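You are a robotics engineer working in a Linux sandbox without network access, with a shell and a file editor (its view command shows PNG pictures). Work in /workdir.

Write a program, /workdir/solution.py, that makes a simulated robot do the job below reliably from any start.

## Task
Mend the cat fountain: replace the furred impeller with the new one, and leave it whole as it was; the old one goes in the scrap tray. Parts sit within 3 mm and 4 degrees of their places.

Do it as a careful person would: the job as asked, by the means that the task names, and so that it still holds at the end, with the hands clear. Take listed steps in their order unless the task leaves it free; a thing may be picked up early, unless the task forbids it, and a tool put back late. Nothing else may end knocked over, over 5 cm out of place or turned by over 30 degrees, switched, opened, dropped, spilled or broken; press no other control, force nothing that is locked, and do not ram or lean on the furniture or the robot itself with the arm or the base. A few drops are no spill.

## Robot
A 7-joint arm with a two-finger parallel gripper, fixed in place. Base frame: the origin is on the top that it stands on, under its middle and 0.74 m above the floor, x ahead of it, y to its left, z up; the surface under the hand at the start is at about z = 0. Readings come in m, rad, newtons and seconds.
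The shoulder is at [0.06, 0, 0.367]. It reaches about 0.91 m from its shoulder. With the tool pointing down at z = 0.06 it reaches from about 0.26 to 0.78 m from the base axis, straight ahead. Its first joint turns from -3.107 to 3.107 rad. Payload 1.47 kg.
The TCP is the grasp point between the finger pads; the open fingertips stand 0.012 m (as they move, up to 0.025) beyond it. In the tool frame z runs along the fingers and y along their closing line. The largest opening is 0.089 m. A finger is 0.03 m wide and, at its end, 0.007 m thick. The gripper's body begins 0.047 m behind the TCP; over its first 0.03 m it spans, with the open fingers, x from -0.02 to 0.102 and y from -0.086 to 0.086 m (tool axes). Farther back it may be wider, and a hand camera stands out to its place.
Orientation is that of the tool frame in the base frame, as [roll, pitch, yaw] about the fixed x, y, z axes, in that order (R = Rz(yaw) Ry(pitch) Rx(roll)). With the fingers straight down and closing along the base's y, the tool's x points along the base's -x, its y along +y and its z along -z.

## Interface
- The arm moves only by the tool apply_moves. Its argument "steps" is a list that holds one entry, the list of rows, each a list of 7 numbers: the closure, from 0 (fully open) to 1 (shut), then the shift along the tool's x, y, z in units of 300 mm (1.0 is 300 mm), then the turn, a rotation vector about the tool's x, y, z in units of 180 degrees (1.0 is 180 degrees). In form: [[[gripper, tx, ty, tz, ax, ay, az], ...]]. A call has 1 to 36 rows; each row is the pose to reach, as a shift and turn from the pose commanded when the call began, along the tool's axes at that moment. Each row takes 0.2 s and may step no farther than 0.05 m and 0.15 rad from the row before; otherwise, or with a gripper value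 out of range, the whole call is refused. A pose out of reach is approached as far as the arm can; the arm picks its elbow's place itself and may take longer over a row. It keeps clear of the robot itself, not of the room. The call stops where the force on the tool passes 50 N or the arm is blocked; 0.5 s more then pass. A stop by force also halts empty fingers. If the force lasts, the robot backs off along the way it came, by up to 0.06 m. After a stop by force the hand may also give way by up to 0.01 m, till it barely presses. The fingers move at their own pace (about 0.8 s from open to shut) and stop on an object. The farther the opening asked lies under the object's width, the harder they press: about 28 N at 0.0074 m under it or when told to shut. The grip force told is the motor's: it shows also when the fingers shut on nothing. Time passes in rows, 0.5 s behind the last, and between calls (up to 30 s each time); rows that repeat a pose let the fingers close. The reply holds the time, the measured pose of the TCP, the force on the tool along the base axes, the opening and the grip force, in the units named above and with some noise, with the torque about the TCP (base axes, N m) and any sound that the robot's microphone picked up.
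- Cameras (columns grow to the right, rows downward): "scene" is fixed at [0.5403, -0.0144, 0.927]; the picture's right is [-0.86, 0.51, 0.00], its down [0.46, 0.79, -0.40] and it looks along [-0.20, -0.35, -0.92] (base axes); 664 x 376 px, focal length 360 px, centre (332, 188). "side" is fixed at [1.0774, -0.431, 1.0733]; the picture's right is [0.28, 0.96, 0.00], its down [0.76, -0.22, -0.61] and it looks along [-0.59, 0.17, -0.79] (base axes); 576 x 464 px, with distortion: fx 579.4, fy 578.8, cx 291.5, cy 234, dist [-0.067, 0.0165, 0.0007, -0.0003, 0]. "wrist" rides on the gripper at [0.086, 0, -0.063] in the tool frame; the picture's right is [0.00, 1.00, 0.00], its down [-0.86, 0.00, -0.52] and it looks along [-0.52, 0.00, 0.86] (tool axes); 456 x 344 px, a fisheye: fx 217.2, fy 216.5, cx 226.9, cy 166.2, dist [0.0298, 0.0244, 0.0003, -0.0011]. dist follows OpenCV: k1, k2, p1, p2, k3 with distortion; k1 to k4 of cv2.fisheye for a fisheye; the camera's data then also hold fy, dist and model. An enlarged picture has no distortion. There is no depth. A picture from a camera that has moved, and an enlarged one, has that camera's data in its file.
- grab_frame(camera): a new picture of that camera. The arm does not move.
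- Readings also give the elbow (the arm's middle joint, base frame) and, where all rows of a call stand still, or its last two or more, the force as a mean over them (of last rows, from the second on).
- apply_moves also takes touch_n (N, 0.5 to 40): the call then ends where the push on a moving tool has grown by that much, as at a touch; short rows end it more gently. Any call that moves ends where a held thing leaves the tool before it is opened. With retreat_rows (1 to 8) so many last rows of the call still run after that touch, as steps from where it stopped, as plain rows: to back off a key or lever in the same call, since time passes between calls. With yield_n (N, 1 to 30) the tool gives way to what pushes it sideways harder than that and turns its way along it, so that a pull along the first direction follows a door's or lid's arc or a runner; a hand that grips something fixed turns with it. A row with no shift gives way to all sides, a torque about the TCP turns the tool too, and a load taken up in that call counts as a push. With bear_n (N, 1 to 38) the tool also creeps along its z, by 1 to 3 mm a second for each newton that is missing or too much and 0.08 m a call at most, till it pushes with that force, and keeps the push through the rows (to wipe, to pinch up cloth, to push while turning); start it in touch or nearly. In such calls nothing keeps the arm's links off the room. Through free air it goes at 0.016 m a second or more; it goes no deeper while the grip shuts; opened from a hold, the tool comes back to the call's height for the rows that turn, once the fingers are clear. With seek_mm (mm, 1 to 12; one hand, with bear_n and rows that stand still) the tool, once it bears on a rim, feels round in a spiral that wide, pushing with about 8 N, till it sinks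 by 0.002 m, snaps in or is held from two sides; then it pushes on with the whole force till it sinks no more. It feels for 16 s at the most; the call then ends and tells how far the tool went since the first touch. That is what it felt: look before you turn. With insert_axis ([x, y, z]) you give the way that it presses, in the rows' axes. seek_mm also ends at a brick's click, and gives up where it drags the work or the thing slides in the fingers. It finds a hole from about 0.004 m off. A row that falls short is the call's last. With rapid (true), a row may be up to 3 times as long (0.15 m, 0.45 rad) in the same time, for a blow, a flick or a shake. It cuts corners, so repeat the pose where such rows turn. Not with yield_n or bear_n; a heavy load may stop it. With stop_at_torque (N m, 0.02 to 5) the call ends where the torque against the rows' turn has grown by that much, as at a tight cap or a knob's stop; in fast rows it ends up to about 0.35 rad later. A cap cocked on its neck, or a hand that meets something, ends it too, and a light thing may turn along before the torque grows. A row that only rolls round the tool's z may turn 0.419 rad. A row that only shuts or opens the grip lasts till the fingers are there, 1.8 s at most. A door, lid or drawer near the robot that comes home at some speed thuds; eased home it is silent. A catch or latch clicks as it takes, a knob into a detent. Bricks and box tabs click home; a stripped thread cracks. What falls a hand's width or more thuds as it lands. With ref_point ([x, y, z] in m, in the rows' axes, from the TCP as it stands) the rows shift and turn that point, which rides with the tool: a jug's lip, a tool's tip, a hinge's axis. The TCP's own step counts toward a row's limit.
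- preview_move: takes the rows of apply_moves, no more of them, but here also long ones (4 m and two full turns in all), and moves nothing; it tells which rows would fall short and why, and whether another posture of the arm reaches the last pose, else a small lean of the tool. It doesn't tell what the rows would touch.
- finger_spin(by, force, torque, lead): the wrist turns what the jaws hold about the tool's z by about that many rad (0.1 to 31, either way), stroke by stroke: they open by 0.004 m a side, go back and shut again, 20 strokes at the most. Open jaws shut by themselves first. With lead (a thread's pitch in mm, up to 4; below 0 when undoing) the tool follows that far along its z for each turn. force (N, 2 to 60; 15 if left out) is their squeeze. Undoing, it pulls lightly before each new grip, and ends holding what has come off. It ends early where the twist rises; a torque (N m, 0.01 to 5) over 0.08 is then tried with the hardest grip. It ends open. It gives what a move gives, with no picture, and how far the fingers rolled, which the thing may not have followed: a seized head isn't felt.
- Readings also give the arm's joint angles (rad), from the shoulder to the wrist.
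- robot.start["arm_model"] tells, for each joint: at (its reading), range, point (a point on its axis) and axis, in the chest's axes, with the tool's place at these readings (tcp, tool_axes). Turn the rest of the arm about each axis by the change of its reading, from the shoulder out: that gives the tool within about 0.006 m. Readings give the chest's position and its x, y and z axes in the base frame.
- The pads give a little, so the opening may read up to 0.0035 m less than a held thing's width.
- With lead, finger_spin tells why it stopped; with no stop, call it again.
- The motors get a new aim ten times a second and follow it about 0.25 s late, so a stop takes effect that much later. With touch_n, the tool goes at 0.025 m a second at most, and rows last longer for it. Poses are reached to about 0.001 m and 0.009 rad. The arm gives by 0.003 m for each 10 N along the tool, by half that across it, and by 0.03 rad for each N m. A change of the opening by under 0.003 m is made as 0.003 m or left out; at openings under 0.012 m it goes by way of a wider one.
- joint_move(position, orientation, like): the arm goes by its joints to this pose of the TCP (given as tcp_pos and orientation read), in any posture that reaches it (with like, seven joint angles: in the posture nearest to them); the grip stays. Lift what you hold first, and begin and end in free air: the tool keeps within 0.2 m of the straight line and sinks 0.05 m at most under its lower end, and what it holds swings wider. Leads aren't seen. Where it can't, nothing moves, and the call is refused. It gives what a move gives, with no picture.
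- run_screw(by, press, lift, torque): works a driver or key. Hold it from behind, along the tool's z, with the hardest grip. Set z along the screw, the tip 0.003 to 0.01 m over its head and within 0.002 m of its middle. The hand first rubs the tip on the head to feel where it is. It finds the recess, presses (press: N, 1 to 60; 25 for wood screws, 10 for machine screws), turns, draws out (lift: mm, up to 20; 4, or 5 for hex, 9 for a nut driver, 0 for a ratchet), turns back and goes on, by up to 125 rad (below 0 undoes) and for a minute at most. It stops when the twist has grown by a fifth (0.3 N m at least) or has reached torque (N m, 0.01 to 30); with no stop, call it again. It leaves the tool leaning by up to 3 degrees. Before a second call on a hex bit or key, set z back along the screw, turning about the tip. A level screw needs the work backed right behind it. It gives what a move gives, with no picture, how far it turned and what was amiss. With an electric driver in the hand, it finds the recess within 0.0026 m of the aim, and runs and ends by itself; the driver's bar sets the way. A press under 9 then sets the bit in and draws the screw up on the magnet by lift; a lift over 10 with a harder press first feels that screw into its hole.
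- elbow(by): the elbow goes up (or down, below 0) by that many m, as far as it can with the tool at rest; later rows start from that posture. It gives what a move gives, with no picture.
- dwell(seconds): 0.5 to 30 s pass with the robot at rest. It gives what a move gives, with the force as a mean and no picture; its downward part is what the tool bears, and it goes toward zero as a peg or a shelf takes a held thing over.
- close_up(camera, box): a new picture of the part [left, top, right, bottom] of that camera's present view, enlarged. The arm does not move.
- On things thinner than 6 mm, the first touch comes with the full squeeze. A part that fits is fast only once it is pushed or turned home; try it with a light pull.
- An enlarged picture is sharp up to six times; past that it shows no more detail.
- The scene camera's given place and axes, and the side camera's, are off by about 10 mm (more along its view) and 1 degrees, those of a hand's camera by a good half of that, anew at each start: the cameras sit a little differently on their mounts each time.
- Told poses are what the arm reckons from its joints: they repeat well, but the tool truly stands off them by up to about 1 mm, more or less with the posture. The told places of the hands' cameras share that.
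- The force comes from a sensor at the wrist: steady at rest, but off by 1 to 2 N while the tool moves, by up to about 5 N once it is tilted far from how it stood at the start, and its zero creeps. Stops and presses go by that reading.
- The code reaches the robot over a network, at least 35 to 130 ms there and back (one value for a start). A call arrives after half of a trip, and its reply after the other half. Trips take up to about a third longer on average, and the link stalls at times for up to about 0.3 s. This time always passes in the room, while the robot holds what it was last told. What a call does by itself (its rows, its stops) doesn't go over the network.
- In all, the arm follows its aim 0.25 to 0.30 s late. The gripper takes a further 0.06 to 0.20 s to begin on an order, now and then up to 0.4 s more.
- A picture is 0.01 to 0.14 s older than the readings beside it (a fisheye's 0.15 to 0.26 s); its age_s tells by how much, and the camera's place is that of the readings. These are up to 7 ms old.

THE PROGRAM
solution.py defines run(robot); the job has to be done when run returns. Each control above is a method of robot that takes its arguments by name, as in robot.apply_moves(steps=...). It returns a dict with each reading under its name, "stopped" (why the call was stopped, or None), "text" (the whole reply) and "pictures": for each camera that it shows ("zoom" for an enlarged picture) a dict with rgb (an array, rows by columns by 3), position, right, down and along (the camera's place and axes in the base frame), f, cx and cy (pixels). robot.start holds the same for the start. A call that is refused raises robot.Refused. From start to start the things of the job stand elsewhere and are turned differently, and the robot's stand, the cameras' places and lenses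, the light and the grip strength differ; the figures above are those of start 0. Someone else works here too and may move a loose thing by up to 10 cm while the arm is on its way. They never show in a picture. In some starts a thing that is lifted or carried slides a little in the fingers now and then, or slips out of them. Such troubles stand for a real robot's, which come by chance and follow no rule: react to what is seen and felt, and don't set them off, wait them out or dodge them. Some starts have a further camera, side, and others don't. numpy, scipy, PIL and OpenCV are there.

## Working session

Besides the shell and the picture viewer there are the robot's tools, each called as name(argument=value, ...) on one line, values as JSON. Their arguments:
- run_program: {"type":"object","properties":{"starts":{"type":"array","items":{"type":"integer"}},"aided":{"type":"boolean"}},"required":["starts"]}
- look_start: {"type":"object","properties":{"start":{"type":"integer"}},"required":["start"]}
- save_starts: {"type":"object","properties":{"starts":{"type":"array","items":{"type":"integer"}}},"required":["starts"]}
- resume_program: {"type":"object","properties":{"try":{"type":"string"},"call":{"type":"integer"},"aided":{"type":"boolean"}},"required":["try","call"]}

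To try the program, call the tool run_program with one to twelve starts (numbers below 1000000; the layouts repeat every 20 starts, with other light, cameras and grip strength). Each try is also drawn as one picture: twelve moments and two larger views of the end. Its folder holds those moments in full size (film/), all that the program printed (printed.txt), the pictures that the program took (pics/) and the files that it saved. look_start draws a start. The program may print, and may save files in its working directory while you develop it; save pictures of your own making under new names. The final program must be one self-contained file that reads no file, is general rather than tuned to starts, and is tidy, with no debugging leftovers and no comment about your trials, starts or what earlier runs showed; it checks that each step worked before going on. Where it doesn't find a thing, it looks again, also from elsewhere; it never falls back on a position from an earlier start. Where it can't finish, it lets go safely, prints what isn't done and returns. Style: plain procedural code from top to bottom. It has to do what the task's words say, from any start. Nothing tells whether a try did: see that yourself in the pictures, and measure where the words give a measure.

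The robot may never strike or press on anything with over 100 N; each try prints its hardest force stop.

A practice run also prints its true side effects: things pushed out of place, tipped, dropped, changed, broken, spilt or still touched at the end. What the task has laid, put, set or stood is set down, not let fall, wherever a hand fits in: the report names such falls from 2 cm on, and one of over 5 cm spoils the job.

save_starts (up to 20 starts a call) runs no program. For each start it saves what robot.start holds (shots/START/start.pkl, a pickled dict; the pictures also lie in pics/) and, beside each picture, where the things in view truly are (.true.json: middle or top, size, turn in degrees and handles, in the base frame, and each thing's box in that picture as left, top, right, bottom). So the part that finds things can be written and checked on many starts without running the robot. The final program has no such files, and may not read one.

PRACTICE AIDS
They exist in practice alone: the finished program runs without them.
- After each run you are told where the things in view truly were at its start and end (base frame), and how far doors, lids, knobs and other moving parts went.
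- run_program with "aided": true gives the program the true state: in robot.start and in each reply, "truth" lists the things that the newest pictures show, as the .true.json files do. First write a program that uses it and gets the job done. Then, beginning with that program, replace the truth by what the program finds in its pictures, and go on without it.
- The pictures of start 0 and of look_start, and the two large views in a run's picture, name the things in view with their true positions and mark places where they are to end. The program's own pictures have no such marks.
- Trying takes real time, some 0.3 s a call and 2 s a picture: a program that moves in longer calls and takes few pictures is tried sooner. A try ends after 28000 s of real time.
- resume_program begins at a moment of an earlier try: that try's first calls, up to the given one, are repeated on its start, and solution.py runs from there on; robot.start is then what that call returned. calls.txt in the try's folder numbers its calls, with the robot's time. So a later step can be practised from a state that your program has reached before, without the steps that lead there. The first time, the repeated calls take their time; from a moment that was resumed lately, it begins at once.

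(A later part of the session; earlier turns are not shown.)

```bash
cd /workdir && cat fin/d_see.py fin/f_bench.py
```

```text
# ---------------------------------------------------------------- seeing

def camera_pose(view, mount=None):
    """Place and axes (right, down, along) of a view's camera, with the wrist camera's mount put right."""
    axes = np.array([view['right'], view['down'], view['along']]).T
    if not view['on hand']:
        return view['position'], axes
    mount = world['mount'] if mount is None else mount
    return view['position'] + axes @ mount[:3], axes @ rot(mount[3:])


def project(view, points, mount=None):
    position, axes = camera_pose(view, mount)
    c = (points - position) @ axes
    out = np.hypot(c[..., 0], c[..., 1]) + 1e-9
    k = np.append(view.get('dist', []), np.zeros(5))
    if view.get('model') == 'fisheye':
        angle = np.minimum(np.arctan2(out, c[..., 2]), 1.6)
        radius = angle * np.polyval([k[3], k[2], k[1], k[0], 1], angle ** 2)
    else:
        slope = np.minimum(out / np.maximum(c[..., 2], 1e-6), 1.8)
        radius = slope * np.polyval([k[4], k[1], k[0], 1], slope ** 2)
    return c[..., :2] * (radius / out)[..., None] * [view['f'], view.get('fy', view['f'])] + [view['cx'], view['cy']]


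def sample(image, pixels, order=1):
    return ndimage.map_coordinates(image, [pixels[..., 1], pixels[..., 0]], order=order, mode='nearest')


def paint(canvas, corners, value):
    cv2.fillConvexPoly(canvas, cv2.convexHull(np.round(corners * 16).astype(np.int32)), value, shift=4)


def make_view(picture, tool=None, width=OPENING):
    """A picture with its colours as logarithms and a mask of what the hand leaves open."""
    view = dict(picture, log=np.log(picture['rgb'].astype(np.float32) + 20), tints={})
    view['on hand'] = tool is not None
    view['open'] = np.zeros(picture['rgb'].shape[:2], np.uint8)
    view['open'][2:-2, 2:-2] = 1
    if view.get('model') == 'fisheye':
        rows, columns = np.indices(view['open'].shape)
        view['open'][np.hypot(columns - view['cx'], rows - view['cy']) > 1.1 * view['f']] = 0
        view['open'][rows > view['cy'] + 0.64 * view['f']] = 0
    if tool is not None:
        for piece in hand_shape(width):
            shares = np.linspace(0, 1, 4)[:, None, None, None]
            edges = (piece[:, None] * shares + piece * (1 - shares)).reshape(-1, 3)
            paint(view['open'], project(view, tool[0] + edges @ tool[1].T), 0)
    return view


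def without(view, bodies):
    """A view in which some convex bodies, given by their corners, are masked as well."""
    hidden = np.zeros_like(view['open'])
    for corners in bodies:
        paint(hidden, project(view, corners), 1)
    return dict(view, open=view['open'] * (1 - cv2.dilate(hidden, np.ones((5, 5), np.uint8))), tints={})


def tinted(view, name, blur, kind='tint'):
    """The picture in the tint of a thing, blurred by so many pixels, without what is masked."""
    part, blur = PARTS[name], 2 ** (round(2 * np.log2(max(blur, 0.7))) / 2)
    tint = part['seated_tint'] if name in seated and 'seated_tint' in part else part.get(kind, part['tint'])
    if (tint, blur) not in view['tints']:
        shown = view['open'].astype(np.float32) + 1e-5
        image, weight = (cv2.GaussianBlur(layer, (0, 0), blur)
                         for layer in (view['log'] @ np.float32(tint) * shown, shown))
        view['tints'][tint, blur] = image / weight
    return view['tints'][tint, blur]


def screened(view, points):
    """Which points lie behind the basin's wall or down in the pump."""
    if 'pump' not in where or apart(points, where['pump'][0]).min() > 0.2:
        return np.zeros(len(points), bool)
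    rays = points + np.multiply.outer(np.linspace(0, 0.5, 24), view['position'] - points)
    return ((cylinder_gap(rays, where['pump'], BASIN_RADIUS, BASIN_HEIGHT, BASIN_BORE + 0.003).min(axis=0) < 0)
            | (cylinder_gap(points, where['pump'], 0.015, PARTS['pump']['height']) < -0.001))


def outline(view, name, pose, count=300, plain=False):
    """Points on the edges that a thing shows in a view, and picture directions towards less of its tint.

    plain leaves out the holes, spokes and slots of the big parts. Also gives the share of it that is in view.
    """
    pieces = SHAPES[name]
    if plain and name in PLAIN:
        pieces = PLAIN[name]
    cuts = np.cumsum([len(corners) for _, corners in pieces])[:-1]
    local = np.vstack([corners for _, corners in pieces])
    pixels = project(view, pose[0] + local @ pose[1].T)
    low, zoom = pixels.min(axis=0), 480 / max(np.ptp(pixels, axis=0).max(), 1)
    drawn = (pixels - low) * zoom + 10
    layers = list(zip(pieces, np.split(drawn, cuts)))
    from_above = (camera_pose(view)[0] - pose[0]) @ pose[1][:, 2] > PARTS[name]['height'] / 2
    canvas, sides = np.zeros((500, 500), np.uint8), []
    for (shade, corners), flat in layers if from_above else layers[::-1]:
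        paint(canvas, flat, shade)
        hull = cv2.convexHull(flat.astype(np.float32), returnPoints=False).ravel()
        both = np.hstack([corners, flat])[hull]
        sides.append(np.stack([both, np.roll(both, -1, axis=0)], axis=1))
    sides = np.concatenate(sides)
    along = sides[:, 1] - sides[:, 0]
    lengths = np.linalg.norm(along[:, 3:], axis=1) + 1e-9
    marks = (np.arange(2 * count) + 0.5) * lengths.sum() / (2 * count)
    side = np.searchsorted(np.cumsum(lengths), marks)
    spots = sides[side, 1] - along[side] * ((np.cumsum(lengths)[side] - marks) / lengths[side])[:, None]
    normals = along[side, :2:-1] * [1, -1] / lengths[side, None]
    inner, outer = (sample(canvas, spots[:, 3:] + away * normals, 0).astype(int) for away in (-1.8, 1.8))
    shown = (inner != outer) & (sample(view['open'], (spots[:, 3:] - 10) / zoom + low, 0) > 0)
    shown &= ~screened(view, pose[0] + spots[:, :3] @ pose[1].T)
    share = shown.sum() / max((inner != outer).sum(), 1)
    return spots[shown, :3], (normals * np.sign(inner - outer)[:, None])[shown], share


def pixel_size(view, place):
    """Metres to a pixel, at a place."""
    return np.linalg.norm(place - view['position']) / view['f']


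def find_edges(view, name, pixels, normals, reach):
    """For each outline point, how far out the nearest fitting edge lies (pixels), and how clear it is (0 to 1)."""
    step = max(reach / 8, 0.5)
    image = tinted(view, name, step)
    offsets = np.arange(-11, 12) * step
    profile = sample(image, pixels[:, None] + offsets[:, None] * normals[:, None])
    drop = profile[:, :-2] - profile[:, 2:]
    peak = (drop[:, 1:-1] >= drop[:, :-2]) & (drop[:, 1:-1] > drop[:, 2:])
    worth = np.sqrt(np.maximum(drop[:, 1:-1], 0)) * peak * np.exp(-0.5 * (offsets[2:-2] / reach) ** 2)
    best = worth.argmax(axis=1) + 1
    before, top, after = (drop[np.arange(len(best)), best + k] for k in (-1, 0, 1))
    offset = offsets[best + 1] + step * np.clip(0.5 * (after - before) / np.maximum(2 * top - before - after, 1e-6), -1, 1)
    found, across = pixels + offset[:, None] * normals, normals[:, ::-1] * [step, -step]
    askew = sample(image, found + across) - sample(image, found - across)
    clear = np.clip(top / 0.06 - 0.25, 0, 1) * (worth.max(axis=1) > 0) * (np.abs(askew) < 0.7 * top)
    return offset, clear * sample(view['open'], found, 0)


def nudged(pose, change, axes, name):
    """A pose shifted, and turned about the thing's middle, along the given axes."""
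    middle = middle_of(name, pose)
    turn = rot(axes @ change[3:6])
    return middle + axes @ change[:3] + turn @ (pose[0] - middle), turn @ pose[1]


def fit(name, views, guess, spread, axes=np.eye(3), reach=0.006, plain=False, mount_spread=0.0):
    """Lay a thing's outline on the edges in some views. Gives its pose and the share of the outline that fits.

    spread: how far the guess may be off, in shift and turn along the axes. reach: how far to look for edges at first.
    """
    size_spread = 0.0005 / PARTS[name]['radius'] * (not mount_spread)
    spread = np.concatenate([spread, [1.0, size_spread], np.repeat([0.006, 0.01], 3) * mount_spread])
    free = np.flatnonzero(spread)
    change, support = np.zeros(14), 0.0    # shift, turn, the edges' blur, size, and the camera's mount

    def place(view, local, x):
        p, R = nudged(guess, x, axes, name)
        return project(view, p + (1 + x[7]) * local @ R.T, world['mount'] + x[8:])

    for narrow in (1, 1, 0.6, 0.6, 0.35, 0.2, 0.1, 0, 0):
        normal, pull, fitting = np.diag(spread[free] ** -2.0), -change[free] / spread[free] ** 2, []
        for view in views:
            local, normals, shown = outline(view, name, nudged(guess, change, axes, name), plain=plain)
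            if len(local) < 12:
                continue
            pixels = place(view, local, change)
            span = max(max(narrow * reach, 0.0005) / pixel_size(view, guess[0]), 2.0)
            offset, clear = find_edges(view, name, pixels + change[6] * normals, normals, span)
            slopes = np.stack([np.sum((place(view, local, change + 1e-5 * np.eye(14)[k]) - pixels) * normals, axis=1) / 1e-5
                               + (k == 6) for k in free], axis=1)
            weight = clear / (1 + (offset / (0.4 * span)) ** 2) * 400 * shown / len(local) / span ** 2
            normal += slopes.T @ (slopes * weight[:, None])
            pull += slopes.T @ (weight * offset)
            fitting.append((np.mean(clear * (np.abs(offset) < 0.6 * span)), shown))
        if not fitting:
            break
        change[free] += np.linalg.solve(normal, pull)
        share, shown = np.transpose(fitting)
        support = share @ shown / max(shown.sum(), 0.4)
    world['mount'] = world['mount'] + change[8:]
    return nudged(guess, change, axes, name), support


def refit(name, views, guess, spread, axes=np.eye(3)):
    """fit(), tried again from other turns about the thing's axis if the first result is poor."""
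    period = 2 * np.pi / max(PARTS[name]['fold'], 1)
    spread = np.array(spread) * [1, 1, 1, 1, 1, PARTS[name]['fold'] > 0]
    best = fit(name, views, guess, spread, axes)
    count = min(int(period * PARTS[name]['radius'] / 0.008) + 2, 6) if PARTS[name]['fold'] else 1
    for turn, reach in [(0, 0.003), (0, 0.012), *((wrap(period * k / count, period), 0.006) for k in range(1, count))]:
        if best[1] > 0.8:
            break
        best = max(best, fit(name, views, (guess[0], guess[1] @ rot_z(turn)), spread, axes, reach),
                   key=lambda result: result[1])
    return best


def standing_out(name, views, places, count):
    """The places, some way apart, that show a spot of a thing's tint and size in all views."""
    size, votes = PARTS[name]['spot'], []
    for view in views:
        pixels = project(view, places)
        blur = size / pixel_size(view, places.mean(axis=0))
        contrast = sample(tinted(view, name, blur, 'spot_tint') - tinted(view, name, 2.5 * blur, 'spot_tint'), pixels)
        votes.append(np.ma.array(contrast, mask=sample(view['open'], pixels, 0) == 0))
    votes = np.ma.array(votes)
    vote = ((votes.mean(axis=0) - votes.std(axis=0)) * np.minimum(votes.count(axis=0) / min(len(views), 3), 1)).filled(0)
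    found = []
    while len(found) < count and vote.max() > 0.01:
        found.append(places[vote.argmax()])
        vote[np.linalg.norm(places - found[-1], axis=1) < PARTS[name]['radius'] + 0.015] = 0
    return found


def attitudes(name, most_tilt):
    """Rotations of a thing whose axes are spread evenly, up to a tilt."""
    step = 0.25 if name in DISCS or name == 'tray' else np.pi / 8
    turns = np.arange(12) * np.pi / 12 if name == 'tray' else [0.0]
    return [rot([lean * np.cos(way), lean * np.sin(way), 0]) @ rot_z(turn)
            for lean in np.arange(0, most_tilt + 0.01, step) for turn in turns
            for way in np.linspace(0, 2 * np.pi, int(2 * np.pi * abs(np.sin(lean)) / step) + 1, endpoint=False)]


def recognise(name, views, middle, most_tilt):
    """The best pose of a thing near a place, and the share of its outline that fits."""
    step = PARTS[name]['radius'] / 16 + 0.002
    steps = np.arange(-3, 4) * step
    if not most_tilt:
        shifts = block(steps, steps, [0.0])
    elif name in DISCS:
        shifts = block(*[np.arange(-6, 7) * step] * 2, np.arange(0.01, 0.115, step) - middle[2])
    else:
        shifts = block(steps, steps, steps)
    seeds = []
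    for R in attitudes(name, most_tilt):
        foot = middle - R[:, 2] * PARTS[name]['height'] / 2
        feet = foot + shifts[shifts[:, 2] >= min(-0.008 - corners_of(name, (foot, R))[:, 2].min(), shifts[:, 2].max())]
        score = np.zeros(len(feet))
        for view in views:
            local, normals, shown = outline(view, name, (foot, R), 40, plain=True)
            blur = 0.7 * step / pixel_size(view, middle)
            pixels = project(view, local @ R.T + feet[:, None])
            inner, outer = (sample(tinted(view, name, blur), pixels + away * normals, 0) for away in (-blur, blur))
            score += shown * np.tanh((inner - outer) / 0.25).sum(axis=1) / max(len(local), 1)
        seeds.append((score.max(), (feet[score.argmax()], R)))
    spread = [0.02, 0.02, 0.02, 0.3, 0.3, 0.3] if most_tilt else [0.02, 0.02, 0.002, 0.005, 0.005, 0.3]
    best = (None, -1.0)
    for _, seed in sorted(seeds, key=lambda scored: -scored[0])[:8]:
        rough, _ = fit(name, views, seed, np.array(spread) * [1, 1, 1, 1, 1, name == 'tray'], seed[1], 2 * step, plain=True)
        best = max(best, refit(name, views, rough, spread, rough[1]), key=lambda result: result[1])
        if best[1] > 0.85:
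            break
    return best




# ---------------------------------------------------------------- the bench

def colours(view):
    """Brightness, warmth and greenness of a view's pixels."""
    return cv2.GaussianBlur(view['log'], (0, 0), 1.2) @ np.float32([[0, 0.6, -1], [1, 0.4, 1], [0, -1, 0]])


def glaring(view):
    """Mask of the pixels that are too bright to tell their colour."""
    return np.all(cv2.blur(view['rgb'], (3, 3)) > [246, 212, 150], axis=2) & (view['open'] > 0)


def wood_colour(views, places):
    """Lines for the warmth and greenness of the bench by its brightness, from places that are mostly bare."""
    seen = []
    for view in views:
        pixels = project(view, places)
        pixels = np.round(pixels[sample(view['open'] * ~glaring(view), pixels, 0) > 0]).astype(int)
        seen.append(colours(view)[pixels[:, 1], pixels[:, 0]])
    seen = np.vstack(seen)
    light = np.stack([np.ones(len(seen)), seen[:, 0]], axis=1)
    miss = seen[:, 1:] - np.median(seen[:, 1:], axis=0)
    for tolerance in (0.08, 0.06, 0.05, 0.04):
        near = np.abs(miss).max(axis=1) < tolerance
        lines = np.linalg.lstsq(light[near], seen[near, 1:], rcond=None)[0]
        miss = seen[:, 1:] - light @ lines
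    return lines


def bare_wood(view, lines):
    """Mask of the pixels that show the bare bench."""
    colour, unknown = colours(view), (view['open'] == 0) | glaring(view)
    warm, green = np.moveaxis(colour[..., 1:] - lines[0] - colour[..., :1] * lines[1], -1, 0)
    shade = np.clip(np.percentile(colour[..., 0], 70) - colour[..., 0], 0, 1)
    likely = ((warm > -0.035 - 0.6 * shade * abs(lines[1, 0])) & (warm < 0.12 + 0.2 * shade)
              & (np.abs(green) < 0.04 + 0.04 * shade))
    labels = np.where(likely, cv2.GC_PR_FGD, cv2.GC_PR_BGD).astype(np.uint8)
    labels[unknown | (np.abs(green) > 0.15) | (warm < -0.25)] = cv2.GC_BGD
    layers = np.dstack([colour[..., 0] * 60 - 120, warm * 400 + 128, green * 400 + 128]) * ~unknown[..., None]
    if np.sum(labels == cv2.GC_PR_FGD) > 100:
        cv2.grabCut(np.clip(layers, 0, 255).astype(np.uint8), labels, None, np.zeros((1, 65)), np.zeros((1, 65)), 2,
                    cv2.GC_INIT_WITH_MASK)
    return labels == cv2.GC_PR_FGD


def find_front(cells, evidence, R):
    """How far places lie behind the bench's front edge: the straight step in each camera's evidence for bench top."""
    best = (-np.inf, None)
    for turn in rot_z(np.arange(-0.6, 0.6, 0.01)) @ R:
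        ahead = (cells - where['pump'][0]) @ turn[:, 0]
        rows, score = np.clip(np.round(ahead / CELL).astype(int), 0, 60).ravel(), 0
        for votes, weight in zip(evidence, (2, 1)):
            total, count = (np.convolve(np.bincount(rows, layer.ravel(), 61), np.ones(4), 'valid')[1:-1]
                            for layer in (votes, votes != 0))
            mean = total / (count + 1)
            score = score + weight * (mean[:-4] - mean[4:]) * np.minimum(count[:-4], count[4:])
        if score.max() > best[0]:
            best = score.max(), (score.argmax() + 5) * CELL - ahead
    return best[1]


def through_wood(views, bare, known, cells):
    """Where some view shows bare wood or glare through the cells, and the views' vote for bench top under them."""
    lines, free, votes = wood_colour(views, bare), np.zeros(GRID, bool), []
    for view in views:
        pixels, wood = project(view, cells), np.uint8(bare_wood(view, lines) | glaring(view))
        wood = cv2.morphologyEx(wood, cv2.MORPH_CLOSE, np.ones((2, 2)))
        free |= sample(cv2.erode(wood, np.ones((3, 3))), pixels, 0) > 0
        votes.append(sample((2.0 * wood - 1) * without(view, known)['open'], pixels[:, :, 0], 0))
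    return free, np.sum(votes, axis=0) / np.maximum(np.count_nonzero(votes, axis=0), 1)


def find_leaflet(views, foot):
    """The pose of the leaflet's lower edge: where a leaning board of its size shows the same print in all views."""
    points, prints = block(*[np.arange(-0.55, 0.55, 0.007)] * 2, np.arange(0.025, 0.25, 0.007)), []
    for view in views:
        grey = view['log'][..., 1]
        detail = np.tanh(15 * (cv2.GaussianBlur(grey, (0, 0), 1.2) - cv2.GaussianBlur(grey, (0, 0), 2.4)))
        prints.append(sample(detail * cv2.erode(view['open'], np.ones((7, 7))), project(view, foot + points), 0))
    agreement = np.sum(prints, axis=0) ** 2 - np.sum(np.square(prints), axis=0)
    strong = (np.abs(agreement) > 1) & (radial(foot + points) > 0.2)
    points, agreement = points[strong], np.sign(agreement[strong]) * np.abs(agreement[strong]) ** 0.5
    best, step = (0.2, None), 0.005
    for R in rot_z(np.arange(0, 2 * np.pi, 0.015)):
        x, y, z = (points @ R).T
        row, column = np.round(np.array([x + z * LEAFLET_SLOPE, y]) / step).astype(int) + 200
        votes = np.bincount(row * 400 + column, agreement, 400 ** 2).reshape(400, 400)[:185]
        sharp = np.tanh((cv2.blur(votes, (3, 3)) - cv2.blur(votes, (3, 11))) / 8)
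        score = cv2.blur(sharp, (round(LEAFLET_WIDTH / step) + 3, 1))
        if score.max() > best[0]:
            row, column = np.unravel_index(score.argmax(), score.shape)
            best = score.max(), (foot + R @ [(row - 200) * step, (column - 200) * step, 0], R)
    if best[1] is None:
        raise Stuck('the leaflet was not found')
    return best[1]


def known_bodies(but=None):
    """The basin and the things whose places are known, as convex bodies."""
    basin = where['pump'][0] + drum((BASIN_RADIUS + 0.005, 0), (BASIN_RADIUS + 0.005, 0.08))
    return [basin, *(corners_of(name, pose) for name, pose in where.items() if name != but)]


def map_bench(views):
    """Map the bench top, and the clutter on it: a place is free where some view shows wood or leaflet through it."""
    foot = where['pump'][0]
    corner = (foot - CELL * (np.array(GRID) // 2)) * FLAT
    cells = corner + CELL * np.moveaxis(np.indices(GRID), 0, -1)
    known = ROBOT + known_bodies()
    edge, R = find_leaflet([without(view, known) for view in views], foot)
    face = edge + np.array([[-z * LEAFLET_SLOPE, y, z] for z in (0, LEAFLET_HEIGHT)
                            for y in np.linspace(-1, 1, 9) * (LEAFLET_WIDTH / 2 + 0.005)]) @ R.T
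    x, y, z = np.moveaxis((cells - edge) @ R, -1, 0)
    ahead, beside = x + z * LEAFLET_SLOPE, np.abs(y) - LEAFLET_WIDTH / 2
    bare = np.vstack([foot * FLAT + arc(radius, 0.0, count=150) for radius in (0.12, 0.135, 0.15, 0.17)]
                     + [edge + block(np.linspace(-0.15, 0.03, 20), (-0.27, -0.25, 0.25, 0.27), [0]) @ R.T])
    masked, pixels = [without(view, [face]) for view in views], [project(view, cells) for view in views]
    free, evidence = through_wood(masked, bare, known, cells)
    _, scene_evidence = through_wood([without(world['scene'], [face])], bare, known, cells)
    from_front = find_front(cells[:, :, 0], (evidence, scene_evidence), R)
    for view, rest, at in zip(views, masked, pixels):
        free |= (sample(view['open'] - rest['open'], at, 0) > 0) & (ahead > 0)
    patches, _ = ndimage.label(ndimage.binary_opening(free[..., 0] & (from_front > 0) & (from_front < BENCH_DEPTH)))
    top = np.zeros(GRID[:2], np.uint8)
    paint(top, np.argwhere(patches == 1 + np.bincount(patches.ravel())[1:].argmax())[:, ::-1], 1)
    inland = ndimage.distance_transform_edt(top) * CELL

    # Things stand where they hide the bench top from two views or more; they block the room under them.
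    seen, hiding = np.zeros(GRID, int), np.zeros(GRID, int)
    for view, at in zip(masked, pixels):
        shown, eye = sample(without(view, known)['open'], at, 0), view['position']
        behind = eye + (cells - eye) * (eye[2] / (eye[2] - cells[..., 2:]))
        seen += shown
        hiding += shown * (sample(inland, (behind - corner)[..., 1::-1] / CELL, 0) > 0.015)
    solid = ndimage.binary_opening(~free & (hiding > 1) & ((beside > 0.04) | (ahead > 0.07)), np.ones((2, 2, 2)))
    pieces, _ = ndimage.label(
        ~free & (seen > 0) & (ndimage.distance_transform_edt(~solid.any(axis=2)) * CELL < 0.04)[..., None])
    blocked = np.isin(pieces, pieces[..., :10][solid[..., :10]])
    blocked = np.logical_or.accumulate(blocked[..., ::-1], axis=2)[..., ::-1] | (radial(cells) < 0.08)

    # The leaflet leans back towards the wall, which runs along the bench's edge and has a sill.
    blocked |= (ahead < 0.006) & (x > -0.24) & (beside < 0.012)
    blocked = np.pad(blocked, ((0, 0), (0, 0), (0, 8))) | (from_front > BENCH_DEPTH - 0.06)[..., None]
    distance = ndimage.distance_transform_edt(~blocked) - ndimage.distance_transform_edt(blocked)
    world.update(corner=corner, inland=inland, leaflet=face, clutter=(distance - np.sign(distance) / 2) * CELL)


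def on_bench(points):
    """Which points lie over the bench top and within the arm's reach."""
    inland = sample(world['inland'], (points - world['corner'])[..., 1::-1] / CELL, 0)
    return (inland > 0) & (radial(points) > 0.16) & (radial(points) < 0.85)


def floor_at(points, ignore=()):
    """Height of what a thing would rest on at some points: the bench, the basin, the tray or a flat part."""
    floors = [BASIN_FLOOR * (apart(points, where['pump'][0]) < BASIN_BORE)]
    for name, (foot, R) in where.items():
        if name == 'tray' and name not in ignore:
            floors.append(TRAY_FLOOR * np.all(np.abs((points - foot) @ R[:, :2]) < TRAY_INSIDE, axis=-1))
        elif name in DISCS and name not in ignore and tilt(R) < 0.1:
            floors.append((foot[2] + PARTS[name]['floor']) * (apart(points, foot) < PARTS[name]['radius']))
    return np.max(floors, axis=0)


def clutter_gap(points):
    """Distance of points from what stands about on the bench."""
    return ndimage.map_coordinates(world['clutter'], np.moveaxis((points - world['corner']) / CELL, -1, 0),
                                   order=1, mode='nearest')


def things_gap(points, ignore=()):
    """Distance of points from the robot's stand, the basin, the tray and the parts."""
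    gaps = [joint_gap(*np.moveaxis(np.maximum(STAND_LOW - points, points - STAND_HIGH), -1, 0)),
            cylinder_gap(points, where['pump'], BASIN_RADIUS + 0.002, BASIN_HEIGHT, BASIN_BORE)]
    for name, pose in where.items():
        part = PARTS[name]
        if name == 'tray':
            across = np.abs((points - pose[0]) @ pose[1][:, :2])
            wall = np.maximum((across - TRAY_OUTSIDE).max(axis=-1), (TRAY_INSIDE - across).min(axis=-1))
            gaps.append(joint_gap(wall, points[..., 2] - part['height']))
        elif name not in ignore:
            gaps += [cylinder_gap(points, pose, part['radius'], part['body']),
                     cylinder_gap(points, pose, part['width'] / 2, part['height'])]
    return np.min(gaps, axis=0)
```

```bash
cd /workdir && cat fin/g_plan.py fin/h_look.py
```

```text
# ---------------------------------------------------------------- planning

def hand_points(width):
    """Points on the outside of the hand, in tool axes."""
    half, end = width / 2, fingertip(width)
    points = []
    for side in (-1, 1):
        for x in (-0.015, 0.0, 0.015):
            points += [(x, side * (half + out), end - back)
                       for out, back in ((0, 0), (0.008, 0), (0.012, 0.025), (0.024, 0.04), (0.034, 0.06))]
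            points += [(x * 1.3, side * (half + 0.042), z) for z in (-0.05, -0.08)]
        points += [(x, side * 0.018, z) for x in (0.07, 0.102) for z in (-0.047, -0.08)]
        points += [(x, side * 0.05, z) for x in (-0.038, 0.038) for z in (-0.065, -0.10, -0.14)]
        points += [(-0.062, side * 0.022, z) for z in (-0.09, -0.13)]
    points += [(0.086, 0.0, -0.045), (0.06, 0.0, -0.085), (0.04, 0.0, -0.06), (-0.04, 0.0, -0.06)]
    points += [(0.052 * np.cos(a), 0.052 * np.sin(a), z) for a in np.arange(8) * np.pi / 4 for z in (-0.17, -0.22)]
    return np.array(points)


def part_points(name):
    """Points on the outside of a part, in its own axes."""
    part = PARTS[name]
    rims = [(part['radius'] * share, 0.0) for share in (0.25, 0.5, 0.75, 1)]
    rims += [(part['radius'], part['body']), (part['width'] / 2, part['height'])]
    return np.vstack([arc(radius, z, count=21)[1:] for radius, z in rims])


def carried(width):
    """Points on the hand and on what it holds, in tool axes."""
    if not arm['held']:
        return hand_points(width)
    foot, R = arm['grasp']
    return np.vstack([hand_points(PARTS[arm['held']]['width']), foot + part_points(arm['held']) @ R.T])


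def wrist_point(p, R):
    """Where the forearm ends, for tool poses in rows."""
    z = R[..., 2]
    out = p - 0.247 * z - SHOULDER
    out = out - z * np.sum(out * z, axis=-1, keepdims=True)
    return p - 0.247 * z - 0.076 * out / np.linalg.norm(out, axis=-1, keepdims=True)


def stretch(p, R):
    return np.linalg.norm(wrist_point(p, R) - SHOULDER, axis=-1)


def awkwardness(p, R):
    """Grows as the wrist nears its stop, and as the tool lines up with the forearm. Infinite out of reach."""
    to_wrist, span = wrist_point(p, R) - SHOULDER, stretch(p, R)
    bend = np.arccos(np.clip((span ** 2 + 0.3512 ** 2 - 0.2977 ** 2) / (2 * span * 0.3512), -1, 1))
    dip = np.arcsin(-to_wrist[..., 2] / span) + bend + 0.2226
    out = to_wrist * FLAT / np.linalg.norm(to_wrist * FLAT, axis=-1, keepdims=True)
    forearm = out * np.cos(dip)[..., None] - UP * np.sin(dip)[..., None]
    kink = np.arccos(np.clip(np.sum(forearm * R[..., 2], axis=-1), -1, 1))
    roll = wrap(facing(R) - bearing(p))
    cost = 0.1 * roll ** 2 + 5 * np.maximum(0.35 - kink, 0) + 20 * np.maximum(span - 0.62, 0)
    return np.where((span > 0.15) & (span < 0.639) & (np.abs(roll) < 2.5), cost, np.inf)


def room(p, R, local, ignore=()):
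    """Least distances of points of the tool from the known things and from the clutter, for tool poses in rows."""
    points = p[..., None, :] + local @ np.swapaxes(R, -1, -2)
    wrist = wrist_point(p, R)[..., None, :]
    forearm = wrist + (SHOULDER + 0.25 * UP - wrist) * np.array([[0.0], [0.15], [0.3]])
    return [np.minimum(gap(points).min(axis=-1), gap(forearm).min(axis=-1) - 0.055)
            for gap in (lambda at: things_gap(at, ignore), clutter_gap)]


def ground_cost(p, R, width, floor=0.0):
    lowest = p[..., 2] + (R[..., 2, :] @ hand_points(width).T).min(axis=-1) - floor
    return np.where(lowest > 0.0018, 200 * np.maximum(0.007 - lowest, 0), np.inf)


def pose_cost(p, R, width, ignore):
    """How unwelcome tool poses in rows are, together with the way down to them."""
    p, R = np.broadcast_arrays(p[..., None], R)
    p = p[..., 0]
    cost = np.maximum(awkwardness(p, R), awkwardness(p + 0.06 * UP, R))
    cost += ground_cost(p, R, width, floor_at(p, ignore))
    fine = np.isfinite(cost)
    things, clutter = np.minimum(*(room(p[fine] + rise * UP, R[fine], hand_points(width), ignore) for rise in (0, 0.06)))
    cost[fine] += (np.where(things > 0.003, 100 * np.maximum(0.02 - things, 0), np.inf)
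                   + 80 * np.maximum(0.03 - clutter, 0))
    return cost


def tool_for(pose, grasp):
    """The tool poses that hold a part at some poses. grasp is the part's pose in tool axes."""
    R = pose[1] @ grasp[1].T
    return pose[0] - R @ grasp[0], R


def grasps(name):
    """Ways to hold a part, up to a turn about its axis, each with a cost."""
    part, found = PARTS[name], []
    end = fingertip(part['width'])
    for lean in np.arange(-5, 6) * 0.1:
        R = tool_down(0.0, lean)
        tcp = UP * (part['tip'] + 0.015 * abs(np.sin(lean))) - R[:, 2] * end
        found.append((6 * abs(lean) + 8 * max(abs(lean) - 0.2, 0), (-R.T @ tcp, R.T)))
    if 'waist' in part and tilt(where[name][1]) > 0.3:
        for lean, aside, depth in block(np.arange(-24, 24) * np.pi / 24, (-0.009, 0, 0.009), (0.011, 0.007, 0.004)):
            R = tool_down(0.0, lean)
            tcp = UP * part['waist'] - R @ [aside, 0, end - depth + 0.003 * max(-np.cos(lean), 0)]
            if abs(lean) > 0.3:
                found.append((4 + 0.5 * abs(lean) + 40 * abs(aside) - 120 * depth, (-R.T @ tcp, R.T)))
    return found


def on_axis(place):
    """The things that stand one over the other at a place."""
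    return [name for name, (foot, R) in where.items() if apart(foot, place) < 0.012 and tilt(R) < 0.1]


def bench_spots(name):
    """Free places for a part on the bench, or on a flat part that is needed later, and their costs."""
    radius, fountain = PARTS[name]['radius'], where['pump'][0]
    cells = np.argwhere(world['inland'] > max(0.8 * radius, 0.05))
    feet, inland = world['corner'] + CELL * np.pad(cells, ((0, 0), (0, 1))), world['inland'][tuple(cells.T)]
    free = np.min([np.minimum(clutter_gap(feet + z * UP), things_gap(feet + z * UP, [name]))
                   for z in np.arange(0, 0.11, 0.02)], axis=0)
    for foot, size in [*world['avoid'], (fountain, BASIN_RADIUS), (where['tray'][0], TRAY_INSIDE[0])]:
        free = np.minimum(free, apart(feet, foot) - size)
    free -= radius
    on_the_way = np.min([clutter_gap(fountain + share * (feet - fountain) + 0.13 * UP)
                         for share in np.linspace(0, 1, 12)], axis=0)
    costs = (2 * apart(feet, fountain) + 10 * np.maximum(np.abs(radial(feet) - 0.495) - 0.165, 0)
             + 10 * np.maximum(0.1 - inland, 0) + 100 * np.maximum(0.025 - free, 0)
             + 15 * np.maximum(radius + 0.01 - on_the_way, 0))
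    if 'waist' in PARTS[name]:
        costs += 15 * np.maximum(0.08 - free, 0)
    usable = np.flatnonzero((free > 0.012) & (radial(feet) < 0.78) & (cells % 2 == 0).all(axis=1))
    best = usable[np.argsort(costs[usable])[:120]]
    feet, costs = list(feet[best]), list(costs[best])
    for below in STACK[STACK.index(name) + 1:-1] if name in STACK[1:] else ():
        foot, R = where[below]
        if below not in seated and tilt(R) < 0.1 and all(where[other][0][2] <= foot[2] for other in on_axis(foot)):
            feet.append(foot + PARTS[below]['height'] * UP)
            costs.append(1.6)
    return np.reshape(feet, (-1, 3)), np.array(costs)


def tray_spots():
    foot, R = where['tray']
    local = block(np.linspace(-0.024, 0.024, 5), (-0.01, 0.0, 0.01), [0.0])
    return foot * FLAT + local @ R.T + TRAY_FLOOR * UP, 20 * np.linalg.norm(local, axis=1)


def resting(name, R):
    """Where a part's foot is when it rests on the origin in a rotation."""
    return -UP * corners_of(name, (np.zeros(3), R))[:, 2].min()


def best_end(name, grasp, R, spots):
    """The cheapest pose for a held part at one of some spots, turned at will about the upright, and its cost."""
    feet, costs = spots
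    if not len(feet):
        return np.inf, None
    feet, turns = feet + (resting(name, R) if tilt(R) > 0.1 else 0), rot_z(np.arange(24) * np.pi / 12) @ R
    ignore = [name, *(other for foot in feet if foot[2] > 0.02 and tilt(R) < 0.1 for other in on_axis(foot))]
    cost = pose_cost(*tool_for((feet[:, None], turns), grasp), PARTS[name]['width'] + 0.016, ignore) + costs[:, None]
    spot, turn = np.unravel_index(cost.argmin(), cost.shape)
    return cost[spot, turn], (feet[spot], turns[turn])


def seat_of(name):
    return where['pump'][0] + PARTS[name]['seat'] * UP


def plan(name, goal):
    """How to take a part to its seat, the tray or the bench: the grasp, and the part's pose at the end."""
    part, (foot, R) = PARTS[name], where[name]
    width, fallen = part['width'] + 0.02, tilt(R) > 0.3
    spins = np.arange(60) * np.pi / 30 + (np.arctan2(R[2, 1], R[2, 0]) if tilt(R) > 0.1 else 0)
    ribbing = 0.3 * (1 + np.cos(part['ribs'] * (spins + np.pi / 2))) if 'ribs' in part and not fallen else 0
    tilts = [(0.0, 0.0)]
    if fallen and 'waist' in part and goal != 'seat':
        tilts += [(cost * (goal != 'tray'), angle) for cost, angle in ((8.0, -1.4), (8.0, 1.4), (16.0, np.pi))]
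    options = []
    for cost, grasp in grasps(name):
        tools = tool_for((foot, R @ rot_z(spins)), grasp)
        taking = cost + ribbing + 3 * np.abs(tools[1][:, 2, 1]) + pose_cost(*tools, width, [name, *on_axis(foot)])
        for extra, angle in tilts:
            tipped = rot([0.0, angle, 0.0])
            least = taking.min() + extra + ground_cost(*tool_for((resting(name, tipped) * (angle != 0), tipped), grasp), width)
            if np.isfinite(least):
                options.append((least, grasp, taking + extra, tipped))
    best = (np.inf, None, None, None)
    if goal != 'seat':
        spots = tray_spots() if goal == 'tray' else bench_spots(name)
    for count, (least, grasp, taking, tipped) in enumerate(sorted(options, key=lambda option: option[0])):
        if least > best[0] - 0.3 or (count > 12 and np.isfinite(best[0])):
            break
        if goal == 'seat':
            yaws = world['yaw'][name] + np.arange(6) * np.pi / 3 * (name == 'new impeller')
            turns = rot_z(np.add.outer(yaws, spins).ravel())
            cost = pose_cost(*tool_for((seat_of(name), turns), grasp), width, [name, *seated]) + np.tile(taking, 6)
            cost, spin, end = cost.min(), spins[cost.argmin() % 60], (seat_of(name), turns[cost.argmin()])
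        else:
            cost, end = best_end(name, grasp, tipped, spots)
            cost, spin = cost + taking.min(), spins[taking.argmin()]
        if cost < best[0]:
            best = (cost, grasp, rot_z(-spin), end)
    cost, grasp, back, end = best
    if grasp is None:
        return None
    note('plan', name, goal, 'cost %.2f lean %.2f' % (cost, tilt(-grasp[1])), end[0].round(3), 'tilt %.1f' % tilt(end[1]))  #DEBUG
    return (grasp[0], grasp[1] @ back), (end[0], end[1] @ back)


def travel(p, R, width=None):
    """Go up as far as needed, across, and down to a tool pose."""
    start, local, routes = (arm['p'], arm['R']), carried(max(arm['width'], width or 0)), []
    for level in np.arange(min(start[0][2], p[2]), 0.45, 0.01):
        a, b = ((place * FLAT + max(place[2], level) * UP, turn) for place, turn in (start, (p, R)))
        places, turns = map(np.array, zip(a, *swing(a, b, 30)))
        ground = places[:, 2] + (turns[:, 2] @ local.T).min(axis=1)
        from_ends = np.minimum(apart(places, a[0]), apart(places, b[0]))
        short = 0.0
        for gap, wanted in zip([*room(places, turns, local), ground], (0.016, 0.03, 0.035 if arm['held'] else 0.1)):
            ends = np.maximum(min(gap[0], gap[-1]) - 0.002, 0.005)
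            short += max(np.max(np.minimum(wanted, ends + from_ends) - gap), 0.0)
        if stretch(places, turns).max() < 0.646 or not routes:
            routes.append((round(short, 3), level, a, b))
        if short < 0.0005:
            break
    short, level, a, b = min(routes, key=lambda route: route[:2])
    note('travel level %.3f short %.3f' % (level, short))  #DEBUG
    fine = a[0][2] < start[0][2] + 0.001 or move(a[0], rest=0)
    arm['width'] = width or arm['width']
    if b[0][2] < p[2] + 0.001:
        fine = fine and sweep_to(p, R)
    else:
        fine = fine and follow(glide(a, b)) and move(p, rest=2, touch_n=5)
    if not fine:
        world['avoid'].append((p, 0.02))
        shift_up(0.02, touch_n=10)
        raise Again('the arm did not get through')
    raise_elbow()
    catch_up()
# ---------------------------------------------------------------- looking

def look(around=None):
    """A view from the wrist camera, enlarged if the given points take up little of its picture."""
    tool, box = measured(), None
    if around is not None:
        first = arm['robot'].start
        turn = tool[1] @ Rotation.from_euler('xyz', first['orientation']).as_matrix().T
        camera = dict(first['pictures']['wrist'], **{'on hand': True})
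        camera.update({axis: turn @ camera[axis] for axis in ('right', 'down', 'along')},
                      position=tool[0] + turn @ (camera['position'] - np.array(first['tcp_pos'])))
        pixels, size = project(camera, around), np.array(camera['rgb'].shape[1::-1])
        half = max(np.ptp(pixels, axis=0).max() / 2, 38)
        if half < 115:
            middle = np.clip((pixels.min(axis=0) + pixels.max(axis=0)) / 2, half, size - half)
            box = [*(middle - half).tolist(), *(middle + half).tolist()]
    if box:
        reply = arm['robot'].close_up(camera='wrist', box=box)
    else:
        reply = arm['robot'].grab_frame(camera='wrist')
    store(reply, 'zoom' if box else 'wrist')  #DEBUG
    return make_view(reply['pictures']['zoom' if box else 'wrist'], tool, arm['reply']['grip_width'])


def patch(middle, half, step, heights):
    """A grid of places around one."""
    steps = np.arange(-half, half + step / 2, step)
    return block(middle[0] + steps, middle[1] + steps, heights)


def overview(foot):
    """Views of the bench from high up around the fountain."""
    way, out, views = bearing(foot), min(radial(foot), 0.55), []
    rise()
    for place in ((out, -0.15, 0.4), (out + 0.02, 0.0, 0.45), (out, 0.15, 0.4),
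                  (0.3, 0.15, 0.2), (0.26, 0.0, 0.1), (0.3, -0.15, 0.2)):
        sweep_to(*lookout(way, *place))
        views.append(look())
    return views


def find_fountain():
    """Look over the part of the bench that the scene camera shows. Gives the dish's pose."""
    scene = world['scene']
    way = bearing(np.array(scene['position']) - np.array(scene['along']) * scene['position'][2] / scene['along'][2])
    for aside in (0.0, 0.4, -0.4):
        untwist(way + aside)
        views = [look()]
        places = patch(arm['p'], 0.6, 0.01, [0.079])
        for middle in standing_out('dish', views, places[radial(places) > 0.25], 6):
            pose, support = recognise('dish', views, middle, 0)
            note('fountain', pose[0].round(3), 'sup %.2f' % support)  #DEBUG
            if support > 0.3:
                return pose
    raise Stuck('the fountain was not found')


def survey():
    """Find the fountain, and from it how the wrist camera sits on its mount. Gives views of the bench."""
    for _ in range(3):
        world['mount'] = np.zeros(6)
        foot, R = find_fountain()
        way, near = bearing(foot), []
        p = foot - rot_z(way) @ [max(radial(foot) - 0.66, 0), 0, 0] + 0.115 * UP
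        sweep_to(p + 0.12 * UP, tool_down(way + 2.1))
        for roll in (2.1, 0.7, -0.7, -2.1):
            move(p, tool_down(way + roll), rest=2)
            near.append(look())
        raise_elbow()
        far = overview(foot)
        middle = np.median([recognise('dish', [view], foot + 0.013 * UP, 0)[0][0] for view in near], axis=0)
        dish, spread = (middle * FLAT + PARTS['dish']['seat'] * UP, R), [0.01, 0.01, 0.0002, 0.004, 0.004, 0.1]
        for views, reach in ((near, 0.016), (near, 0.008), (near + far, 0.006), (near + far, 0.004)):
            dish, support = fit('dish', views, dish, spread, reach=reach, mount_spread=1)
        note('CALIB', (world['mount'] * 1000).round(1), 'sup %.2f' % support, off('dish', dish))  #DEBUG
        if support > 0.4:
            seated[:] = ['pump', 'old impeller', *STACK]
            where.update({name: (dish[0] * FLAT + PARTS[name]['seat'] * UP, rot_z(heading(dish[1]))) for name in seated})
            return far
    raise Stuck('the fountain is not seen well enough')


def views_of(place, size):
    """Two views of a place, near enough for a thing of that size, from where there is room for the arm."""
    way, out, views = bearing(place), np.clip(radial(place), 0.3, 0.62), []
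    for roll in (-0.7, 0.7):
        R = rot_z(way) @ rot([0, -np.clip(2.5 * (radial(place) - out), -0.3, 0.45), 0]) @ tool_down(roll)
        near = SHOULDER * FLAT + rot_z(way) @ [out, 0, place[2] + 0.08 + size]
        inward = (where['pump'][0] - near) * FLAT
        points = np.array([near + share * inward + rise * UP for share in (0, 0.25, 0.5) for rise in np.arange(12) * 0.02])
        things, clutter = room(points, np.array([R] * len(points)), hand_points(OPENING))
        worth = np.minimum(clutter, 0.03) + 10 * np.minimum(things, 0.025) - 0.1 * np.linalg.norm(points - near, axis=1)
        with suppress(Again):
            travel(points[worth.argmax()], R, OPENING)
        views.append(look(place + block(*[(-size - 0.012, size + 0.012)] * 3)))
    return views


def record(name, pose):
    """Note where a thing is, resting on what is under it. A seated part tells where the whole fountain is."""
    foot, R = where[name] = pose
    level = tilt(R) < 0.1
    if name in seated and abs(foot[2] - PARTS[name]['seat']) < 0.008 and level:
        where.update({other: (foot * FLAT + PARTS[other]['seat'] * UP, rot_z(heading(where[other][1])))
                      for other in seated})
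        return
    if name in seated:
        seated.remove(name)
    lowest = foot[2] if level else corners_of(name, pose)[:, 2].min()
    afloat = lowest - floor_at(middle_of(name, pose), [name])
    if abs(afloat) < 0.008 and (level or name not in DISCS):
        where[name] = foot - afloat * UP, rot_z(heading(R)) if level else R


def search(name, views=None):
    """Find a thing anywhere on the bench, however it lies."""
    part, fountain = PARTS[name], where['pump'][0]
    last = middle_of(name, where[name]) if name in where else fountain
    standing = name in ('pump', 'tray')
    most_tilt = 0 if standing else 1.3 if name in DISCS else np.pi
    heights = part['height'] / 2 + np.arange(0, 0.001 if standing else 0.1, 0.012)
    for attempt in range(3):
        places = patch(last, 0.55 if views or attempt else 0.25, 0.005, heights)
        views = views or (overview(fountain) if attempt else views_of(last * FLAT, 0.13))
        others = known_bodies(name) if name in DISCS and attempt != 1 else []
        spots = standing_out(name, [without(view, [*ROBOT, world['leaflet'], *others]) for view in views],
                             places[on_bench(places)], 4)
        best = (None, 0.0)
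        for middle in [last * FLAT + 0.03 * UP] * (name in DISCS and not attempt) + spots:
            close, spot = views_of(middle, part['radius'] + 0.01), [middle]
            if name not in DISCS:
                around = patch(middle, 0.02, 0.002, heights if standing else middle[2] + np.arange(-12, 13) * 0.003)
                spot = standing_out(name, close, around[around[:, 2] > 0.004], 1)
            for place in spot:
                best = max(best, recognise(name, close, place, most_tilt), key=lambda result: result[1])
            note('search', name, middle.round(3), 'best %.2f' % best[1], best[0] and off(name, best[0]))  #DEBUG
            if best[1] > 0.65:
                break
        if best[1] > 0.45:
            return record(name, best[0])
        views = None
    raise Stuck(f'the {name} was not found')


def held_pose():
    p, R = measured()
    return p + R @ arm['grasp'][0], R @ arm['grasp'][1]


def pieces_of(name, pose):
    return [pose[0] + corners @ pose[1].T for _, corners in SHAPES[name]]


def confirm(name, view=None):
    """Measure a thing where it is thought to be, and the riser if the thing is on it. Gives how far off it was."""
    foot, R = where[name]
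    view = view or look(surroundings(name, where[name]))
    if arm['held']:
        view = without(view, pieces_of(arm['held'], held_pose()))
    above = [piece for other in on_axis(foot) if where[other][0][2] > foot[2] + 0.005 and name != 'tray'
             for piece in pieces_of(other, where[other])]
    spread = [0.008, 0.008, 0.0004, 0.01, 0.01, 0.3] if tilt(R) < 0.1 else [0.002, 0.002, 0.002, 0.05, 0.05, 0.1]
    pose, support = refit(name, [without(view, above)], (foot, R), spread, R)
    note('confirm', name, 'sup %.2f' % support, 'moved', ((pose[0] - foot) * 1000).round(1), off(name, pose))  #DEBUG
    if support < 0.45:
        raise Again(name)
    record(name, pose)
    if name in seated and name in DISCS:
        riser, support = fit('riser', [view], (seat_of('riser'), np.eye(3)), [0.002, 0.002, 0, 0, 0, 0], reach=0.003)
        note('riser sup %.2f' % support, ((riser[0] - seat_of('riser')) * 1000).round(1), off('cover', (riser[0] - 0.073 * UP, riser[1])))  #DEBUG
        if support > 0.45:
            where['pump'] = riser[0] * FLAT, riser[1]
    return np.linalg.norm(middle_of(name, pose) - middle_of(name, (foot, R)))


def surroundings(name, pose):
    """Points around a thing, with a margin."""
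    corners = corners_of(name, pose)[::5]
    return np.vstack([corners + shift for shift in 0.01 * np.vstack([np.eye(3), -np.eye(3)])])
```

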